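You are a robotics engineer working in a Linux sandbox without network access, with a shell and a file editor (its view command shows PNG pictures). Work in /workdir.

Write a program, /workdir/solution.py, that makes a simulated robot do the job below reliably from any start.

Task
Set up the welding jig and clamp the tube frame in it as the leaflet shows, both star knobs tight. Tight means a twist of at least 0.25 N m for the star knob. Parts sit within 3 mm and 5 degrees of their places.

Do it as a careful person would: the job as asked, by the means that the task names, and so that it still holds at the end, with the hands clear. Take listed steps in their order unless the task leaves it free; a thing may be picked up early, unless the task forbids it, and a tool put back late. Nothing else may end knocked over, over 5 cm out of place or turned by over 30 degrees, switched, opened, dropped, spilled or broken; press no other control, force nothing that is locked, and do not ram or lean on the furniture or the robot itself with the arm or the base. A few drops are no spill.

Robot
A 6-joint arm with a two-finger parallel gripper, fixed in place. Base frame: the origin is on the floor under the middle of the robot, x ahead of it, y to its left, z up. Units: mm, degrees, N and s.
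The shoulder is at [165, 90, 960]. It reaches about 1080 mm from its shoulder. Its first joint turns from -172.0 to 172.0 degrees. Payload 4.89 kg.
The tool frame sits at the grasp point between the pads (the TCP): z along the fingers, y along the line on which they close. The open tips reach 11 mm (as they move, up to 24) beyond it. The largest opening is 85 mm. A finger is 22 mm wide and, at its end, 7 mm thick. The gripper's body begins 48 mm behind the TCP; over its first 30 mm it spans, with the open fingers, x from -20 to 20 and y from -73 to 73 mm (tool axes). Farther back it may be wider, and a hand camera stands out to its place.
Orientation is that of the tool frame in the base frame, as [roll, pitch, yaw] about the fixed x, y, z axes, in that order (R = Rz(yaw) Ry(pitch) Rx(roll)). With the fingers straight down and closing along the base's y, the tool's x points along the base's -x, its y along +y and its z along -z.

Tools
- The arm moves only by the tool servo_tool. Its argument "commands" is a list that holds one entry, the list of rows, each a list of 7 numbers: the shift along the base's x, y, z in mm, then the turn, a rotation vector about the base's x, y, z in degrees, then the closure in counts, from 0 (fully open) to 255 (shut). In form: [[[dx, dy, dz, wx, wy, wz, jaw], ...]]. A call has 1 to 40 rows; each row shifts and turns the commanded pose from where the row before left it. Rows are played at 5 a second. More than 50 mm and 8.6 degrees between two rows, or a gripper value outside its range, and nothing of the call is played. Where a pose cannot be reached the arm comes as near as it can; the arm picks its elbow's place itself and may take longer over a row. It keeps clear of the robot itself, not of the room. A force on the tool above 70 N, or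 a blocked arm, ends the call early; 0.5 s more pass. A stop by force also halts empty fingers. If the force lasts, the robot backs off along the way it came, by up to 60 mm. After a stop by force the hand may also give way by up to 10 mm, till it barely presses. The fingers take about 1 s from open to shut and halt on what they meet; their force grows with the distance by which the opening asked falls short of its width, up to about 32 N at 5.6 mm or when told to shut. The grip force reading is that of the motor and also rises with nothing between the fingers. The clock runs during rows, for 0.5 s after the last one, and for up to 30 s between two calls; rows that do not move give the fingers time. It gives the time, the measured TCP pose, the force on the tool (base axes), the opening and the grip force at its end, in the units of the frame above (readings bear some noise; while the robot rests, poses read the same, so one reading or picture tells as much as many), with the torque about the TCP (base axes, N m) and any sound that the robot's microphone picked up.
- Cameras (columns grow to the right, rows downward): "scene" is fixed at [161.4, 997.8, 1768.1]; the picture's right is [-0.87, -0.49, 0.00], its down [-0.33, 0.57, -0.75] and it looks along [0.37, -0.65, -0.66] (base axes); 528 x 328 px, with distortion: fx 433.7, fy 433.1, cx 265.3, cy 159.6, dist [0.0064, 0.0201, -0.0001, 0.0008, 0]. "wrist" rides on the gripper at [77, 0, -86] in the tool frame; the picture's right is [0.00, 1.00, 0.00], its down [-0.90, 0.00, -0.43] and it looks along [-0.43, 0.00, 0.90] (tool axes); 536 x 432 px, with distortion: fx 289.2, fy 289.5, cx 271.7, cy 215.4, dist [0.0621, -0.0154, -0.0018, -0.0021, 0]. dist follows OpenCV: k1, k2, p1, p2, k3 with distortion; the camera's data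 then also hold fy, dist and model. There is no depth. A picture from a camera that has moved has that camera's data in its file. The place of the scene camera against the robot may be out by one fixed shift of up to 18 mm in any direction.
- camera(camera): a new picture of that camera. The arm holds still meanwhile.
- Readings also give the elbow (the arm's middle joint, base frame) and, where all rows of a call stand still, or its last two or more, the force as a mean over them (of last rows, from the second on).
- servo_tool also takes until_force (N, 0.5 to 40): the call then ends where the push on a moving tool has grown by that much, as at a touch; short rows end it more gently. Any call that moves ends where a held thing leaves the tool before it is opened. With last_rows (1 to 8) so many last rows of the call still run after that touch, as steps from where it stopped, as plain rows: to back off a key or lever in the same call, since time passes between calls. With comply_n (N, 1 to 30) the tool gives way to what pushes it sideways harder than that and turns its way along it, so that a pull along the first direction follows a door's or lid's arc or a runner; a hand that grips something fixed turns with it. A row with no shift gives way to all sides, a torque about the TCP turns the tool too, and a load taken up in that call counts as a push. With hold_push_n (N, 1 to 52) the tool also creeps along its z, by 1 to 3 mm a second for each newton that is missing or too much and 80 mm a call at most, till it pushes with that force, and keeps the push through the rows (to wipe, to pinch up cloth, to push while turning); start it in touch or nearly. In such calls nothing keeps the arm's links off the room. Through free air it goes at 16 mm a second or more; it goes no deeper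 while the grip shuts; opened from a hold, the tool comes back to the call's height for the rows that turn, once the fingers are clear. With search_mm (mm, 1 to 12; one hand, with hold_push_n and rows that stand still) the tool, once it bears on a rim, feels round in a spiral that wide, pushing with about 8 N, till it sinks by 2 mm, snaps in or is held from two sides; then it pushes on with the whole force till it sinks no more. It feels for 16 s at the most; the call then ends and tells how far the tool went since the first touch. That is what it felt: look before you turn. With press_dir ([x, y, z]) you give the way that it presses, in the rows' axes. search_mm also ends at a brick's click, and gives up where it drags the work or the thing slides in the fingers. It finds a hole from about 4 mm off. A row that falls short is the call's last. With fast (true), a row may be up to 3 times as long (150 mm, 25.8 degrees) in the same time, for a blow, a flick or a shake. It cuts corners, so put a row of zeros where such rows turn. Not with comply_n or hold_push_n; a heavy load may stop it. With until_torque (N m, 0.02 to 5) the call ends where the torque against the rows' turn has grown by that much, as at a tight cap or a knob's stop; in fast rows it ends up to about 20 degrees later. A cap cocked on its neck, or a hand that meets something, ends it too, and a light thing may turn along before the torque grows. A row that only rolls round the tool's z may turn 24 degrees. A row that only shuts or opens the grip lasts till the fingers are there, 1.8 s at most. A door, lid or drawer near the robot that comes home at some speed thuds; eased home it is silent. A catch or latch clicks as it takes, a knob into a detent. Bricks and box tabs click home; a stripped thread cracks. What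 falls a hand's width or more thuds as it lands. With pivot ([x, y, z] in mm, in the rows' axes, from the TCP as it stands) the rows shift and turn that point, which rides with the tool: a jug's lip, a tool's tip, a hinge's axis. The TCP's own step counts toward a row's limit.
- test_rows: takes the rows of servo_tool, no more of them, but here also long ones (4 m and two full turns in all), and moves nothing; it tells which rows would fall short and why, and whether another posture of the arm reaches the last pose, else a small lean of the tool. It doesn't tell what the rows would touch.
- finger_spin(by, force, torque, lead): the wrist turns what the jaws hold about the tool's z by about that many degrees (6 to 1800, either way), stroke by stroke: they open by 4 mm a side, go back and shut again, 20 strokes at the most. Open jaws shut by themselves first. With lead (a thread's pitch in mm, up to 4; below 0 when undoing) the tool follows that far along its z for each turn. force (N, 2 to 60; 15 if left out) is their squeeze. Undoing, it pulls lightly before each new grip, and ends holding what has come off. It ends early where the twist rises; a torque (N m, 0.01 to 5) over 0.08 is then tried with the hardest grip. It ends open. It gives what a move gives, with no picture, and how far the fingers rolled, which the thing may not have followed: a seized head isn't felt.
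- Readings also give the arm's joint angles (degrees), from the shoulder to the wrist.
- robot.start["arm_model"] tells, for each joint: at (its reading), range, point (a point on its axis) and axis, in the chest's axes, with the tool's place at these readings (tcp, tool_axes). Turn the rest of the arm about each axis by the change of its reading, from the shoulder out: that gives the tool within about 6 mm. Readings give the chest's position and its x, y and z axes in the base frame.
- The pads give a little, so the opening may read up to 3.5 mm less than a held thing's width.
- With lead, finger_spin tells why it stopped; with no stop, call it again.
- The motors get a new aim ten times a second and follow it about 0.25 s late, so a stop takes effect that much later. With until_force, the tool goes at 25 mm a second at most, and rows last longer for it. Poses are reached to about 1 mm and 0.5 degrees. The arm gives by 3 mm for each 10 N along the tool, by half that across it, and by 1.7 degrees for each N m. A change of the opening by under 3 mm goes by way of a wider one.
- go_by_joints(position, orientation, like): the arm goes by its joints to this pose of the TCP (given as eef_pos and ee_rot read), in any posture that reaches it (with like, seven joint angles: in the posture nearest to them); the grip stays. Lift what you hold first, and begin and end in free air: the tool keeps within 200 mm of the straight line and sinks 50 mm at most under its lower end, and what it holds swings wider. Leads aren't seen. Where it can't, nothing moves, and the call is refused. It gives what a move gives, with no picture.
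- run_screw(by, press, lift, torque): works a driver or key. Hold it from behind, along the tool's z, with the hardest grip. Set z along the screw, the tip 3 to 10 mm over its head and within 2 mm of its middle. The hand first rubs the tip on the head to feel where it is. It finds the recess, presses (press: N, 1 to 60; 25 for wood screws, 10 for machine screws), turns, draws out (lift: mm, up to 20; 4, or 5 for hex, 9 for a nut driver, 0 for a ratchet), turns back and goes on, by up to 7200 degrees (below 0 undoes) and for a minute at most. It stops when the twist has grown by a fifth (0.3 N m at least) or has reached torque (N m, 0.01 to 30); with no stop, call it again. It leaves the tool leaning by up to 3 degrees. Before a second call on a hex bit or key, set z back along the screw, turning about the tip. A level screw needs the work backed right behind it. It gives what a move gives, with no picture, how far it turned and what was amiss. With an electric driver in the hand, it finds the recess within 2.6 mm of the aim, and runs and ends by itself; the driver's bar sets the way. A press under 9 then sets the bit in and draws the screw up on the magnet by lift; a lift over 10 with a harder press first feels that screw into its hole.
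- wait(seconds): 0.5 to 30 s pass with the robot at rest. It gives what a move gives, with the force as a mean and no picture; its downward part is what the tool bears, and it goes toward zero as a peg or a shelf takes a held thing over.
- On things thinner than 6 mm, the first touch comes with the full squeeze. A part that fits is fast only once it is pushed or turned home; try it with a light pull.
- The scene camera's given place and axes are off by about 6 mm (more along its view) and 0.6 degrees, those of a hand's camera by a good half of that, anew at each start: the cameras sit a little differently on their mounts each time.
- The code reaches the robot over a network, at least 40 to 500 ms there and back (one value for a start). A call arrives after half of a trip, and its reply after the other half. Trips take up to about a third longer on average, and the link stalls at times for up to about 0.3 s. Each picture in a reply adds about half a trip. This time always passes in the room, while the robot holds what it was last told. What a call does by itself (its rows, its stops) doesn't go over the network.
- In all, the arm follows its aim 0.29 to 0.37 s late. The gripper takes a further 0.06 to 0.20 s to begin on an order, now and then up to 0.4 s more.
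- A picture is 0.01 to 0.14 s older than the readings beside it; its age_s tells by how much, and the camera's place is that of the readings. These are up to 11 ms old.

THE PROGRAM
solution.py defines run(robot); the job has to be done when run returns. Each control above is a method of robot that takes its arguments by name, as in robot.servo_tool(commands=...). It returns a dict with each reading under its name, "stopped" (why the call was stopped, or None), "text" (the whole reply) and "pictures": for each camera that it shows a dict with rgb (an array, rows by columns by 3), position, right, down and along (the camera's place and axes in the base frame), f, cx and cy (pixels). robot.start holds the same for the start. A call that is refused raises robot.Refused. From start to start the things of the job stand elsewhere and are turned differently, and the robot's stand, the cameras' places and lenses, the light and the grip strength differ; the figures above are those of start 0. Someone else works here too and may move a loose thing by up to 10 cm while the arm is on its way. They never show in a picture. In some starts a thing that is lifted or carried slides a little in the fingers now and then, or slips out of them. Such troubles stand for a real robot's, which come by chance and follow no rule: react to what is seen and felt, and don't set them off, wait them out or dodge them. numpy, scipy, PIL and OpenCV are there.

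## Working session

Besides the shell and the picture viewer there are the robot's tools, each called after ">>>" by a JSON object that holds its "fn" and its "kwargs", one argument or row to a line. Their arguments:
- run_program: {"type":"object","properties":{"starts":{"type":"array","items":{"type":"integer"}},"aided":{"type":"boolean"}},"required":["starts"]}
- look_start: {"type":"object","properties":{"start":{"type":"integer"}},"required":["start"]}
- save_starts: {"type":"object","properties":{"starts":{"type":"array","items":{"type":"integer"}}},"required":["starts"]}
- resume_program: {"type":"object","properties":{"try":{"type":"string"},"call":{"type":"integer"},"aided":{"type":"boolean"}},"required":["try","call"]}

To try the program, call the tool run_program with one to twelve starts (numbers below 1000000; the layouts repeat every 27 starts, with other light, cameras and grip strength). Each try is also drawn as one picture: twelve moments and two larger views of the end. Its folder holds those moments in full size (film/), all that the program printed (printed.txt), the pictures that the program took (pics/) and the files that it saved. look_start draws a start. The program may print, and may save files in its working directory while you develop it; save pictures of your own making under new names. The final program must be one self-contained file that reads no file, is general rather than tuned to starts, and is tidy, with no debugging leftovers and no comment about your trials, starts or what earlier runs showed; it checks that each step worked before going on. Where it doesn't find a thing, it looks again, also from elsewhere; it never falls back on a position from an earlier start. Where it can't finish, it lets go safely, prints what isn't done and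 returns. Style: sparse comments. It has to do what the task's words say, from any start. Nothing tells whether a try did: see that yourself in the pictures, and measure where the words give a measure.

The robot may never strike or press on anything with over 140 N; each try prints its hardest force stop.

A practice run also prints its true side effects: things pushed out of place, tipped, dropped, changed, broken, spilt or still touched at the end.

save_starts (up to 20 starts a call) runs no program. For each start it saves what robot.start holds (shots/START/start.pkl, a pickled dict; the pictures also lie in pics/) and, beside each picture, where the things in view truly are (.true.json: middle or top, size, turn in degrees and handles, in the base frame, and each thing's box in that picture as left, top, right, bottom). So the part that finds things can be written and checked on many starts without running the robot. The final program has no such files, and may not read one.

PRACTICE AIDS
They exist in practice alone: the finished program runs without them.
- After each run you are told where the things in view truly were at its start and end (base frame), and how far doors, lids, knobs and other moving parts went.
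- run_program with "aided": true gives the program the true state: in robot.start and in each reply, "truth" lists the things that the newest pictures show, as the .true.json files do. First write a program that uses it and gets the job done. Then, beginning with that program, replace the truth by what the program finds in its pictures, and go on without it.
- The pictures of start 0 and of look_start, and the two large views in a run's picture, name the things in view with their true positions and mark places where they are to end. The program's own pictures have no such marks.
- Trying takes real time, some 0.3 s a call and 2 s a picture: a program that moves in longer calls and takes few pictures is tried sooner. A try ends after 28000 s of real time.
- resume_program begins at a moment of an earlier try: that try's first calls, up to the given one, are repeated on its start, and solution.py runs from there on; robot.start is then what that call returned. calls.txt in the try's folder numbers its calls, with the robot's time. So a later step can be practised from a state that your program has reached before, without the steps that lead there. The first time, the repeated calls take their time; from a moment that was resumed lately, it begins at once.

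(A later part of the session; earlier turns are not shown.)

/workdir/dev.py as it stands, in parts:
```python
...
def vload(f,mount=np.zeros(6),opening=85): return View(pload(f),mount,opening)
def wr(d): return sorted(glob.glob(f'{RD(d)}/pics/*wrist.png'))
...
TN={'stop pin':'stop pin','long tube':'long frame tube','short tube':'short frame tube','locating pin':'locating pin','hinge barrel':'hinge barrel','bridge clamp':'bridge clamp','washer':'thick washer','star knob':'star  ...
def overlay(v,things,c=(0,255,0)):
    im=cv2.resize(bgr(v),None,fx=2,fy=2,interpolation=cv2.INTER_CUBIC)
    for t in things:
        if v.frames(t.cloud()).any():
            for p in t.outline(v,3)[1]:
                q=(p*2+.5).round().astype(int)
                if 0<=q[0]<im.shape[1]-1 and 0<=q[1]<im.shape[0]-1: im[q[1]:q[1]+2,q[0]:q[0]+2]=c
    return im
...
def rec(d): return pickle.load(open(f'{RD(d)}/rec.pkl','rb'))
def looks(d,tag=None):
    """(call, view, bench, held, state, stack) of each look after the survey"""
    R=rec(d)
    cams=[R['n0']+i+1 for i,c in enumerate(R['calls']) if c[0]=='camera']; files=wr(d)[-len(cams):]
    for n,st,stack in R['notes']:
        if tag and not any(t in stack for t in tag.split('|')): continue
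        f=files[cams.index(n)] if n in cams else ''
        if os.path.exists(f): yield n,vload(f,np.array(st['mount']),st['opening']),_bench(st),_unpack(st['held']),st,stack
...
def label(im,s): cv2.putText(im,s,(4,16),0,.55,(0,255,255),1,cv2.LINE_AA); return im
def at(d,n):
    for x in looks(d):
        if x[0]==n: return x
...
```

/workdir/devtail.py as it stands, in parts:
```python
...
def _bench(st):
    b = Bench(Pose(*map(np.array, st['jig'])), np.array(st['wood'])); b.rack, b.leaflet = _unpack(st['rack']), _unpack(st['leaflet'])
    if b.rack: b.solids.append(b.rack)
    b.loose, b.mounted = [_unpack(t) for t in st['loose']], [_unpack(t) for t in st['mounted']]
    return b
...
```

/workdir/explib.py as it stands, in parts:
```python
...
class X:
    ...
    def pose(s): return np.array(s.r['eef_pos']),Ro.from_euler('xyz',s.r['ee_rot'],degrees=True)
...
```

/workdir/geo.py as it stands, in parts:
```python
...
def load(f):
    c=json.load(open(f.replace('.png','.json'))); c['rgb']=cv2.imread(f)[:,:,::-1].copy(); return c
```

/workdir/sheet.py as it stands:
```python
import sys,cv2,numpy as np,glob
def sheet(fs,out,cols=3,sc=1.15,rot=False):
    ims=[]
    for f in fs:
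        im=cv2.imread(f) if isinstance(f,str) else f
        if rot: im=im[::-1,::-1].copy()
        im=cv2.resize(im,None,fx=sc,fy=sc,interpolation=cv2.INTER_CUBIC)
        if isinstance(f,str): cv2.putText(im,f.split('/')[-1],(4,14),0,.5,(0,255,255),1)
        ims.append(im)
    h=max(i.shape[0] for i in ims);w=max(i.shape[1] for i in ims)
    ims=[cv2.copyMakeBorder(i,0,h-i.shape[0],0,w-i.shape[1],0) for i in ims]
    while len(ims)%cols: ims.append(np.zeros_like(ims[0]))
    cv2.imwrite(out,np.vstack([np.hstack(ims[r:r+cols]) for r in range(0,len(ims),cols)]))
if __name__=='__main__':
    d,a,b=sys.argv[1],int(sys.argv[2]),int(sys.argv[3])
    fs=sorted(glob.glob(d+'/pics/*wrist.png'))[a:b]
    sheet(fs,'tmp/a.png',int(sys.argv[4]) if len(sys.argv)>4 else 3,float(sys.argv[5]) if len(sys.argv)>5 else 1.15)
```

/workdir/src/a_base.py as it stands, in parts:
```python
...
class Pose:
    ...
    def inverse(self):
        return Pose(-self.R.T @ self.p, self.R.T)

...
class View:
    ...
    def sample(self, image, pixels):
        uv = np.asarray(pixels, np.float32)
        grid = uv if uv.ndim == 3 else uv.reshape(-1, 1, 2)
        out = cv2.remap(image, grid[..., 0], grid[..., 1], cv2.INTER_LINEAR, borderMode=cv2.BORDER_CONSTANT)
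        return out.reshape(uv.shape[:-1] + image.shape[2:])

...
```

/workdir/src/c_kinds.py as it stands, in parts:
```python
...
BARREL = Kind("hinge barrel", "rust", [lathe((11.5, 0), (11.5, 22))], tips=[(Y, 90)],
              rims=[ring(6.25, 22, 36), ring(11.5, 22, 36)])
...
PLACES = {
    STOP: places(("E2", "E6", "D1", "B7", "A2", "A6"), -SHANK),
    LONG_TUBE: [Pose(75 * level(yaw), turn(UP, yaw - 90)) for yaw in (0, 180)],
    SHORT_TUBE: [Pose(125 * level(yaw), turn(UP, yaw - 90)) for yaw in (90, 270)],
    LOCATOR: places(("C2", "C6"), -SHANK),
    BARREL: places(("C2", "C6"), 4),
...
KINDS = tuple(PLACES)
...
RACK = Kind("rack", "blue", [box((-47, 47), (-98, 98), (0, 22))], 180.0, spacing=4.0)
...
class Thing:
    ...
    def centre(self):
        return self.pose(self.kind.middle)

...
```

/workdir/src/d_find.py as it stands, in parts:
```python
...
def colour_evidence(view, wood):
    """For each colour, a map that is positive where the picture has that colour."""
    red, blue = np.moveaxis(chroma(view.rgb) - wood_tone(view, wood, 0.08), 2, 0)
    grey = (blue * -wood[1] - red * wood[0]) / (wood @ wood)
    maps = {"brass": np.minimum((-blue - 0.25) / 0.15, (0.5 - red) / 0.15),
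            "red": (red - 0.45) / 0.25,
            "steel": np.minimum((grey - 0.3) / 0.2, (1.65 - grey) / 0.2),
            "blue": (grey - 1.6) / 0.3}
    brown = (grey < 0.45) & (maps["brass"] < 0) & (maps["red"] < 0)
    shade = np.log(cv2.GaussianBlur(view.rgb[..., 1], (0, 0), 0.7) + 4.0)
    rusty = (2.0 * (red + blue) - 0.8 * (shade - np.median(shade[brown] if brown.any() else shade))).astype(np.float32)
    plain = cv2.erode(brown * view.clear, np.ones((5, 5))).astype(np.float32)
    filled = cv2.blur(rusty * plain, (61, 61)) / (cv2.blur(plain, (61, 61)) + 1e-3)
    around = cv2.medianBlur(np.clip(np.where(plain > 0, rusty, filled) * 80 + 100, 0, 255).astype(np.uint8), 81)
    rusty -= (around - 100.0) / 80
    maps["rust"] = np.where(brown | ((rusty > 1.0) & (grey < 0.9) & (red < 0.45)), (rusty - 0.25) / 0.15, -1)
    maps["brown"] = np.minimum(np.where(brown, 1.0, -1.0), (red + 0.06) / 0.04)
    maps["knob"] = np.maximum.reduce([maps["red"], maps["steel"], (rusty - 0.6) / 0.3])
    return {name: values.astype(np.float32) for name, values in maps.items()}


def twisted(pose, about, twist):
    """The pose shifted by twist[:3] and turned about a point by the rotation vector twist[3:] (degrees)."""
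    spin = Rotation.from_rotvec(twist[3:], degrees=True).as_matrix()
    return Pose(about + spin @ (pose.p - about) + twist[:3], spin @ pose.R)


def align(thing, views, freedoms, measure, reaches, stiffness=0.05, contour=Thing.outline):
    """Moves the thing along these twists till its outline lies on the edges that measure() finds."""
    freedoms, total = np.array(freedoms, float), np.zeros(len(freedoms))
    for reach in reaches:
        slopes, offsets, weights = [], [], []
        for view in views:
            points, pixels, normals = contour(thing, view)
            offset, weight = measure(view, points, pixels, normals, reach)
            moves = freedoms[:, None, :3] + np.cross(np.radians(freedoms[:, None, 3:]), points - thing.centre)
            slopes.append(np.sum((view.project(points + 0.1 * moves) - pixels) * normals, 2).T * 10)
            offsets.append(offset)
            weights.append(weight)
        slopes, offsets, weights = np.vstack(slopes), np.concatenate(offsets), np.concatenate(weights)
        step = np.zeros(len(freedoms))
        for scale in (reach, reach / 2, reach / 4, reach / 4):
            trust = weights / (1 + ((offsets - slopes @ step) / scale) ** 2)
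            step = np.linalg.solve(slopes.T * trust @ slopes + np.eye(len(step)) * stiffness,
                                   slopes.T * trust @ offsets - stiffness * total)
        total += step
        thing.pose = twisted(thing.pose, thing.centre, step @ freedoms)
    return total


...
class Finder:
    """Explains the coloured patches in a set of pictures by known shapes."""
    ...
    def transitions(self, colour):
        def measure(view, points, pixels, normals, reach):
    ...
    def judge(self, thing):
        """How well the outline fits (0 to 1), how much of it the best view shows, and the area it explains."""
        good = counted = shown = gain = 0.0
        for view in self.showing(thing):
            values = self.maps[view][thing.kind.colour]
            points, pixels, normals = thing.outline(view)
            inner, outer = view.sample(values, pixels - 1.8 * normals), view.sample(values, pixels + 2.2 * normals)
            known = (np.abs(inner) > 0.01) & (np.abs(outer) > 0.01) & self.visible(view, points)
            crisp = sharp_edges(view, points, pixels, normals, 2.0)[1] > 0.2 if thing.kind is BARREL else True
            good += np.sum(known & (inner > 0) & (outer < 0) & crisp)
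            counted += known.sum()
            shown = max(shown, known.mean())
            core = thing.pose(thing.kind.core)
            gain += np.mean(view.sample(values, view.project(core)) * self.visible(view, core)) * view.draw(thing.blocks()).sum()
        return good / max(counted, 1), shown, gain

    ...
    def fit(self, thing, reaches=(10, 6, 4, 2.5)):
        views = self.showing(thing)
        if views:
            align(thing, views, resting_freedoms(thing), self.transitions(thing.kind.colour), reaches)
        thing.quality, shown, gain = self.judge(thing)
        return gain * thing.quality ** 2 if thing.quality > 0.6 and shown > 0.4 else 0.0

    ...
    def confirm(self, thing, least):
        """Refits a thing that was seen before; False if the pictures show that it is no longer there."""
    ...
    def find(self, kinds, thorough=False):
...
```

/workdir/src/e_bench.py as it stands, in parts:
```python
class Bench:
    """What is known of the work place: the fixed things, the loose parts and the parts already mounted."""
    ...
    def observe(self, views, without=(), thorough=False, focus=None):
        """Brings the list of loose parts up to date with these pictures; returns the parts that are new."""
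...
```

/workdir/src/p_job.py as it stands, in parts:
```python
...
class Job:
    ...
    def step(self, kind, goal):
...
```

```bash
cd /workdir && python - <<'E'
s=open('src/d_find.py').read()
s=s.replace("    grey = (blue * -wood[1] - red * wood[0]) / (wood @ wood)\n","    grey = (0.36 * blue - 0.24 * red) / 0.18\n")
s=s.replace('''def align(thing, views, freedoms, measure, reaches, stiffness=0.05, contour=Thing.outline):
    """Moves the thing along these twists till its outline lies on the edges that measure() finds."""
    freedoms, total = np.array(freedoms, float), np.zeros(len(freedoms))
''','''def align(thing, views, freedoms, measure, reaches, stiffness=0.05, contour=Thing.outline, swell=False):
    """Moves the thing along these twists till its outline lies on the edges that measure() finds.

    With swell, the edges may all lie a little outside or inside the outline, as those of colour patches do.
    """
    freedoms, total = np.array(freedoms, float), np.zeros(len(freedoms) + 1)
    springs = np.r_[np.full(len(freedoms), stiffness), 4.0]
''')
s=s.replace('''        step = np.zeros(len(freedoms))
        for scale''','''        slopes, step = np.c_[slopes, np.full(len(slopes), float(swell))], np.zeros(len(total))
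        for scale''')
s=s.replace('''            step = np.linalg.solve(slopes.T * trust @ slopes + np.eye(len(step)) * stiffness,
                                   slopes.T * trust @ offsets - stiffness * total)
        total += step
        thing.pose = twisted(thing.pose, thing.centre, step @ freedoms)
    return total
''','''            step = np.linalg.solve(slopes.T * trust @ slopes + np.diag(springs), slopes.T * trust @ offsets - springs * total)
        total[:-1] += step[:-1]
        thing.pose = twisted(thing.pose, thing.centre, step[:-1] @ freedoms)
''')
s=s.replace("self.transitions(thing.kind.colour), reaches)","self.transitions(thing.kind.colour), reaches, swell=True)")
s=s.replace('''            inner, outer = view.sample(values, pixels - 1.8 * normals), view.sample(values, pixels + 2.2 * normals)
''','''            size = np.sort(thing.kind.high - thing.kind.low)[1] * view.focal[0] / np.linalg.norm(thing.centre - view.pose.p)
            margin = np.clip(size / 9, 2.0, 4.0)
            inner, outer = view.sample(values, pixels - 0.9 * margin * normals), view.sample(values, pixels + 1.2 * margin * normals)
''')
open('src/d_find.py','w').write(s)
E
cat >> dev.py <<'E'
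def truth(d):
    k=int(d.split('start')[1])%27; T={}
    for f in glob.glob(f'shots/{k}/pics/*.true.json')+glob.glob(f'shots/{k+27}/pics/*.true.json'):
        for t in json.load(open(f))['things']: T[(t['name'],round(t['centre'][0]/8),round(t['centre'][1]/8))]=t
    return list(T.values())
def terr(t,T):
    c=[np.linalg.norm((t.centre-x['centre'])[:2]) for x in T if x['name']==TN[t.kind.name]]
    return min(c) if c else -1
def survey_views(d):
    R=rec(d); st=R['states'][min(R['states'])]; n=min(R['states'])
    k=sum(c[0]=='camera' for c in R['calls'][:n]); return [vload(f,np.array(st['mount'])) for f in wr(d)[1:k+1]],_bench(st)
E
cat > t14.py <<'E'
from dev import *
import sys
for d in sys.argv[1:]:
    V,B0=survey_views(d); V=V[-10:]; B=Bench(B0.jig,B0.wood); B.leaflet=B0.leaflet; t0=time.time()
    r=Finder(B,V).find([RACK]); out=[f'rack {B.jig.inverse()(x.centre).round()} {x.quality:.2f}' for x in r]
    B.rack=r[0] if r else Thing(RACK,B.jig@Pose(np.array([-104,-320,-32.]))); B.solids.append(B.rack)
    B.observe(V); T=truth(d)
    cnt=[sum(t.kind is k for t in B.loose) for k in KINDS]
    print(d,out,cnt,'minq',[round(min([t.quality for t in B.loose if t.kind is k] or [0]),2) for k in KINDS],[(t.kind.name,t.centre.round().tolist(),round(t.quality,2)) for t in B.loose if (sum(x.kind is t.kind for x in B.loose)!=len(PLACES[t.kind]))],round(time.time()-t0))
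E
(timeout 560 python -u t14.py 012_start{2,3,4,5,6,7,8} > tmp/o1 2>&1 &) ; timeout 560 python -u t14.py 012_start{9,10,12,17,22} 011_start{0,1} > tmp/o2 2>&1; sleep 15; sed 's/np.float64//g' tmp/o1 tmp/o2
```

```text
012_start2 ['rack [-105. -319.  -21.] 0.97'] [6, 2, 2, 2, 2, 2, 2, 2] minq [(0.81), (0.9), (0.96), (0.98), 1.0, (0.97), (0.87), (0.93)] [] 23
012_start3 ['rack [-104. -320.  -21.] 0.90'] [6, 2, 2, 2, 2, 2, 2, 2] minq [(0.77), (0.92), (0.99), (0.95), 1.0, (0.97), (0.92), (0.99)] [] 23
012_start4 ['rack [-105. -320.  -21.] 0.94'] [6, 2, 2, 3, 2, 2, 2, 2] minq [(0.73), (0.98), (0.99), (0.63), 1.0, (0.97), (0.96), (0.97)] [('locating pin', [724.0, -220.0, 773.0], (0.97)), ('locating pin', [576.0, -313.0, 773.0], (0.98)), ('locating pin', [593.0, -50.0, 750.0], (0.63))] 24
012_start5 ['rack [-104. -320.  -21.] 0.97'] [6, 2, 2, 2, 2, 2, 2, 2] minq [(0.9), (0.94), (0.9), (0.92), 1.0, (0.99), (1.0), (0.98)] [] 25
012_start6 ['rack [-104. -320.  -21.] 0.98'] [6, 2, 2, 2, 2, 2, 2, 2] minq [(0.89), (0.93), (0.99), (0.97), 1.0, (0.98), (1.0), (0.99)] [] 24
012_start7 ['rack [-104. -320.  -21.] 0.91'] [6, 2, 2, 2, 2, 2, 2, 2] minq [(0.9), (0.87), (0.96), (0.87), 1.0, (0.98), (1.0), (0.96)] [] 26
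012_start8 ['rack [-104. -320.  -21.] 0.93'] [6, 2, 2, 2, 2, 2, 2, 2] minq [(0.75), (0.99), (0.99), (0.89), 1.0, (0.98), (1.0), (1.0)] [] 18
012_start9 ['rack [-105. -320.  -21.] 0.92'] [6, 2, 2, 2, 2, 2, 2, 2] minq [(0.78), (0.95), (0.98), (0.84), 1.0, (0.97), (0.91), (0.98)] [] 23
012_start10 ['rack [-104. -319.  -21.] 0.94'] [6, 2, 2, 2, 2, 2, 2, 2] minq [(0.74), (0.92), (0.99), (0.88), 1.0, (0.97), (0.94), (0.94)] [] 19
012_start12 ['rack [-104. -319.  -21.] 0.93'] [6, 2, 2, 2, 2, 2, 2, 2] minq [(0.83), (0.91), (0.9), (0.92), 1.0, (0.92), (0.84), (0.94)] [] 23
012_start17 ['rack [-105. -320.  -21.] 0.92'] [6, 2, 2, 2, 2, 2, 2, 2] minq [(0.99), (0.93), (0.95), (0.86), 1.0, (0.96), (0.85), (0.97)] [] 21
012_start22 ['rack [-105. -319.  -21.] 0.93'] [6, 2, 2, 2, 2, 2, 2, 2] minq [(0.96), (0.97), (0.94), (0.89), 1.0, (0.97), (0.93), (1.0)] [] 25
011_start0 ['rack [-105. -320.  -21.] 0.95'] [6, 2, 2, 2, 2, 2, 2, 2] minq [(0.77), (0.94), (0.98), (0.83), 1.0, (0.98), (0.94), (0.98)] [] 25
011_start1 ['rack [-105. -320.  -21.] 0.89'] [6, 2, 2, 2, 2, 2, 2, 2] minq [(0.99), (0.85), (0.94), (0.96), 1.0, (0.97), (1.0), (0.97)] [] 27
```

```bash
cd /workdir && cat > t15.py <<'E'
from dev import *
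import sys
Q={}
for d in sys.argv[1:]:
    out=[]; log=open(f'runs/{d}/log.txt').read().split('\n'); cnt=0
    for n,v,B,held,st,stack in looks(d,'inspect'):
        l=[x for x in log if ' > inspect' in x and int(x.split()[0])<n][-1]; c=np.array(eval(l[l.index('@')+1:l.index(']')+1])); cnt+=1
        if cnt>32: break
        t=min(B.loose,key=lambda t:np.linalg.norm(t.centre-c)); others=[x for x in B.loose if x is not t]
        F=Finder(B,[v],B.mounted); p=t.centre
        if t.kind is BARREL: ok=F.confirm(t,.6); q=float(ok)
        else: F.fit(t,(5,3,2)); q=t.quality
        Q.setdefault(t.kind.name,[]).append((q,np.linalg.norm(t.centre-p)))
        if q<0.75 or np.linalg.norm(t.centre-p)>2.5: out.append(f'{n} {t.kind.name[:6]} q{q:.2f} d{np.linalg.norm(t.centre-p):.1f}')
    print(d,' | '.join(out))
for k,x in Q.items(): x=np.array(x); print(k,len(x),np.percentile(x[:,0],[0,10,50]).round(2),np.percentile(x[:,1],[50,90]).round(1))
E
(timeout 560 python -u t15.py 012_start{2,3,4,5,6,7,8} > tmp/o1 2>&1 &) ; timeout 560 python -u t15.py 012_start{9,10,12,17,22} 011_start{0,1} > tmp/o2 2>&1; sleep 20; cat tmp/o1 tmp/o2
```

```text
012_start2 116 stop p q0.72 d0.8 | 163 long t q0.99 d3.0 | 199 long t q0.99 d2.5 | 235 short  q0.99 d3.1
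012_start3 
012_start4 164 long t q0.99 d2.7 | 200 long t q0.99 d2.5 | 202 long t q0.99 d3.2 | 241 short  q0.98 d2.6
012_start5 
012_start6 187 long t q0.99 d2.9 | 225 long t q0.99 d2.5 | 267 short  q0.98 d2.5 | 304 short  q0.02 d0.7
012_start7 146 stop p q0.25 d11.0 | 148 stop p q0.74 d9.8 | 155 stop p q0.74 d3.4 | 162 stop p q0.72 d1.4 | 169 stop p q0.73 d1.7
012_start8 84 stop p q0.00 d0.0 | 104 stop p q0.00 d0.0 | 126 stop p q0.00 d0.0 | 164 long t q0.00 d0.0 | 166 long t q0.00 d0.0 | 200 long t q0.00 d0.0 | 235 short  q0.00 d0.0 | 238 short  q0.00 d0.0 | 274 short  q0.00 d0.0 | 308 locati q0.00 d0.0 | 327 locati q0.00 d0.0 | 394 bridge q0.00 d0.0 | 415 bridge q0.99 d4.7 | 437 washer q0.00 d0.0 | 457 star k q0.00 d0.0 | 478 star k q0.00 d0.0 | 498 star k q0.19 d6.9 | 516 star k q0.00 d0.0 | 534 star k q0.00 d0.0 | 583 star k q0.05 d2.1 | 601 star k q0.13 d1.5
stop pin 48 [0.   0.72 1.  ] [0.4 1.5]
long tube 21 [0.   0.   0.99] [1.9 2.9]
short tube 23 [0.   0.   0.98] [1.1 2.5]
locating pin 8 [0. 0. 1.] [0.6 1.1]
hinge barrel 8 [1. 1. 1.] [0.4 1. ]
bridge clamp 42 [0.   0.97 0.98] [0.3 0.9]
washer 7 [0.  0.6 1. ] [0.7 1.5]
star knob 15 [0.   0.   0.99] [0.5 1.8]
012_start9 224 long t q0.67 d3.2 | 226 long t q0.65 d1.0 | 228 long t q0.62 d1.3 | 230 long t q0.62 d1.1
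012_start10 84 stop p q0.78 d2.8
012_start12 175 long t q0.99 d3.1 | 247 short  q0.99 d2.9
012_start17 383 locati q0.31 d5.5
012_start22 218 long t q0.99 d2.9 | 257 long t q0.99 d3.3
011_start0 
011_start1 
stop pin 47 [0.77 0.89 1.  ] [0.4 1.2]
long tube 32 [0.62 0.7  0.99] [0.8 2.8]
short tube 20 [0.97 0.98 0.98] [1.7 2.3]
locating pin 8 [0.31 0.71 1.  ] [0.7 2.6]
bridge clamp 12 [0.98 0.98 0.98] [0.3 1. ]
hinge barrel 5 [1. 1. 1.] [0.5 0.7]
washer 2 [1. 1. 1.] [0.8 1. ]
star knob 2 [1. 1. 1.] [0.8 1.3]
```

```bash
cd /workdir && ls runs/012_start8/pics | grep -c wrist.png; grep -c " cam" runs/012_start8/log.txt; python - <<'E'
s=open('dev.py').read()
s=s.replace("files=wr(d)[-len(cams):]","files=wr(d)[1:] if not R['n0'] else wr(d)[-len(cams):]").replace("f=files[cams.index(n)] if n in cams else ''","f=files[cams.index(n)] if n in cams[:len(files)] else ''")
open('dev.py','w').write(s)
E
rm tmp/a.png; python - <<'E'
from dev import *
ims=[]
for d,n in (('012_start9',221),('012_start9',224),('012_start7',146),('012_start7',148),('012_start17',359),('012_start17',383),('012_start6',302),('012_start6',304),('012_start5',74)):
    x=at(d,n)
    if not x: print('none',d,n); continue
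    n,v,B,held,st,stack=x
    ims.append(label(cv2.resize(overlay(v,B.loose+[B.rack]*bool(B.rack)),None,fx=.55,fy=.55,interpolation=cv2.INTER_AREA),f'{d} {n}'))
sheet(ims,'tmp/a.png',3,1)
E
grep -A14 "^130 > shift" runs/012_start7/log.txt | cut -c1-200 | head -3; sed -n '/^137 /,/^146 /p' runs/012_start7/log.txt | cut -c1-200
```

```text
141
140
130 > shift stop pin@[455.0, 122.2, 752.8]ax[-1.0, -0.03, 0.0] [620.8, 99.1, 752.8]
130 > take stop pin@[455.0, 122.2, 752.8]ax[-1.0, -0.03, 0.0] [620.8, 99.1, 752.8]
130 > inspect stop pin@[455.0, 122.2, 752.8]ax[-1.0, -0.03, 0.0] [443.0, 121.8, 843.8]
137 servo n2 d[-0.7, -0.3, 0.6] j138  -> t284 [442.2, 122.0, 768.9] [-179.8, 0.1, -177.7] F[1.3, 0.4, -1.0] M[-0.03, 0.0, 0.0] o39.4 
138 servo n2 d[0.0, 0.0, 0.0] j253  -> t286 [442.3, 122.0, 769.0] [-179.9, 0.1, -177.7] F[-1.1, 0.7, 0.3] M[0.04, 0.01, -0.01] o24.1 
138 < take plan(c0.5 l-90 o39,33)
138 > set_down plan(c0.5 l-90 o39,33) [620.8, 99.1, 752.8]
139 servo n12 d[139.9, -23.0, 29.7] j253  -> t289 [583.2, 98.0, 797.4] [179.7, 0.2, -179.9] F[0.0, -0.2, -2.3] M[0.03, 0.02, -0.02] o24.1 
139 > check_hold
140 cam
140 < seat_in_fingers [[-37.2, 0.0, 16.5], [0.88, 0.89, [-38.0, -0.0, 17.4]]]
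140 < check_hold view
140 > lower [583.6, 99.1, 769.2] 6
141 servo n3 d[0.3, 0.5, -22.9] j253 until_force=8 -> t292 [583.5, 98.1, 792.9] [179.7, 0.2, -179.9] F[0.2, 0.3, 0.7] M[0.03, 0.03, 0.01] o24.1 stopped in row 2: the force on the tool changed by as mu
141 < lower 23.83
141 > withdraw 32.80
142 servo n2 d[0.0, 0.0, 0.0] j155  -> t294 [582.7, 98.5, 793.0] [179.7, 0.2, -179.9] F[0.8, 0.2, 0.1] M[0.03, -0.02, 0.0] o33.6 
143 servo n4 d[-0.1, -0.2, 30.0] j155  -> t296 [582.1, 98.6, 823.0] [179.7, 0.3, -179.9] F[-1.0, 0.0, 0.5] M[0.01, 0.0, -0.01] o33.6 
144 servo n2 d[-0.2, -0.2, 45.0] j155  -> t297 [581.6, 97.7, 868.5] [179.6, 0.3, -179.9] F[-0.2, 1.2, 0.2] M[0.01, 0.02, 0.0] o33.6 
144 > shift stop pin@[594.8, 99.1, 752.8]ax[-1.0, 0.0, 0.0] [665.5, 28.4, 740.4]
144 > take stop pin@[594.8, 99.1, 752.8]ax[-1.0, 0.0, 0.0] [665.5, 28.4, 740.4]
144 > inspect stop pin@[594.8, 99.1, 752.8]ax[-1.0, 0.0, 0.0] [538.1, 99.1, 834.3]
145 servo n6 d[-44.7, 1.2, -34.1] j1  -> t299 [538.0, 100.5, 833.9] [-180.0, 29.7, 179.8] F[0.2, 0.1, -0.7] M[0.0, 0.0, 0.02] o84.8 
146 cam
```

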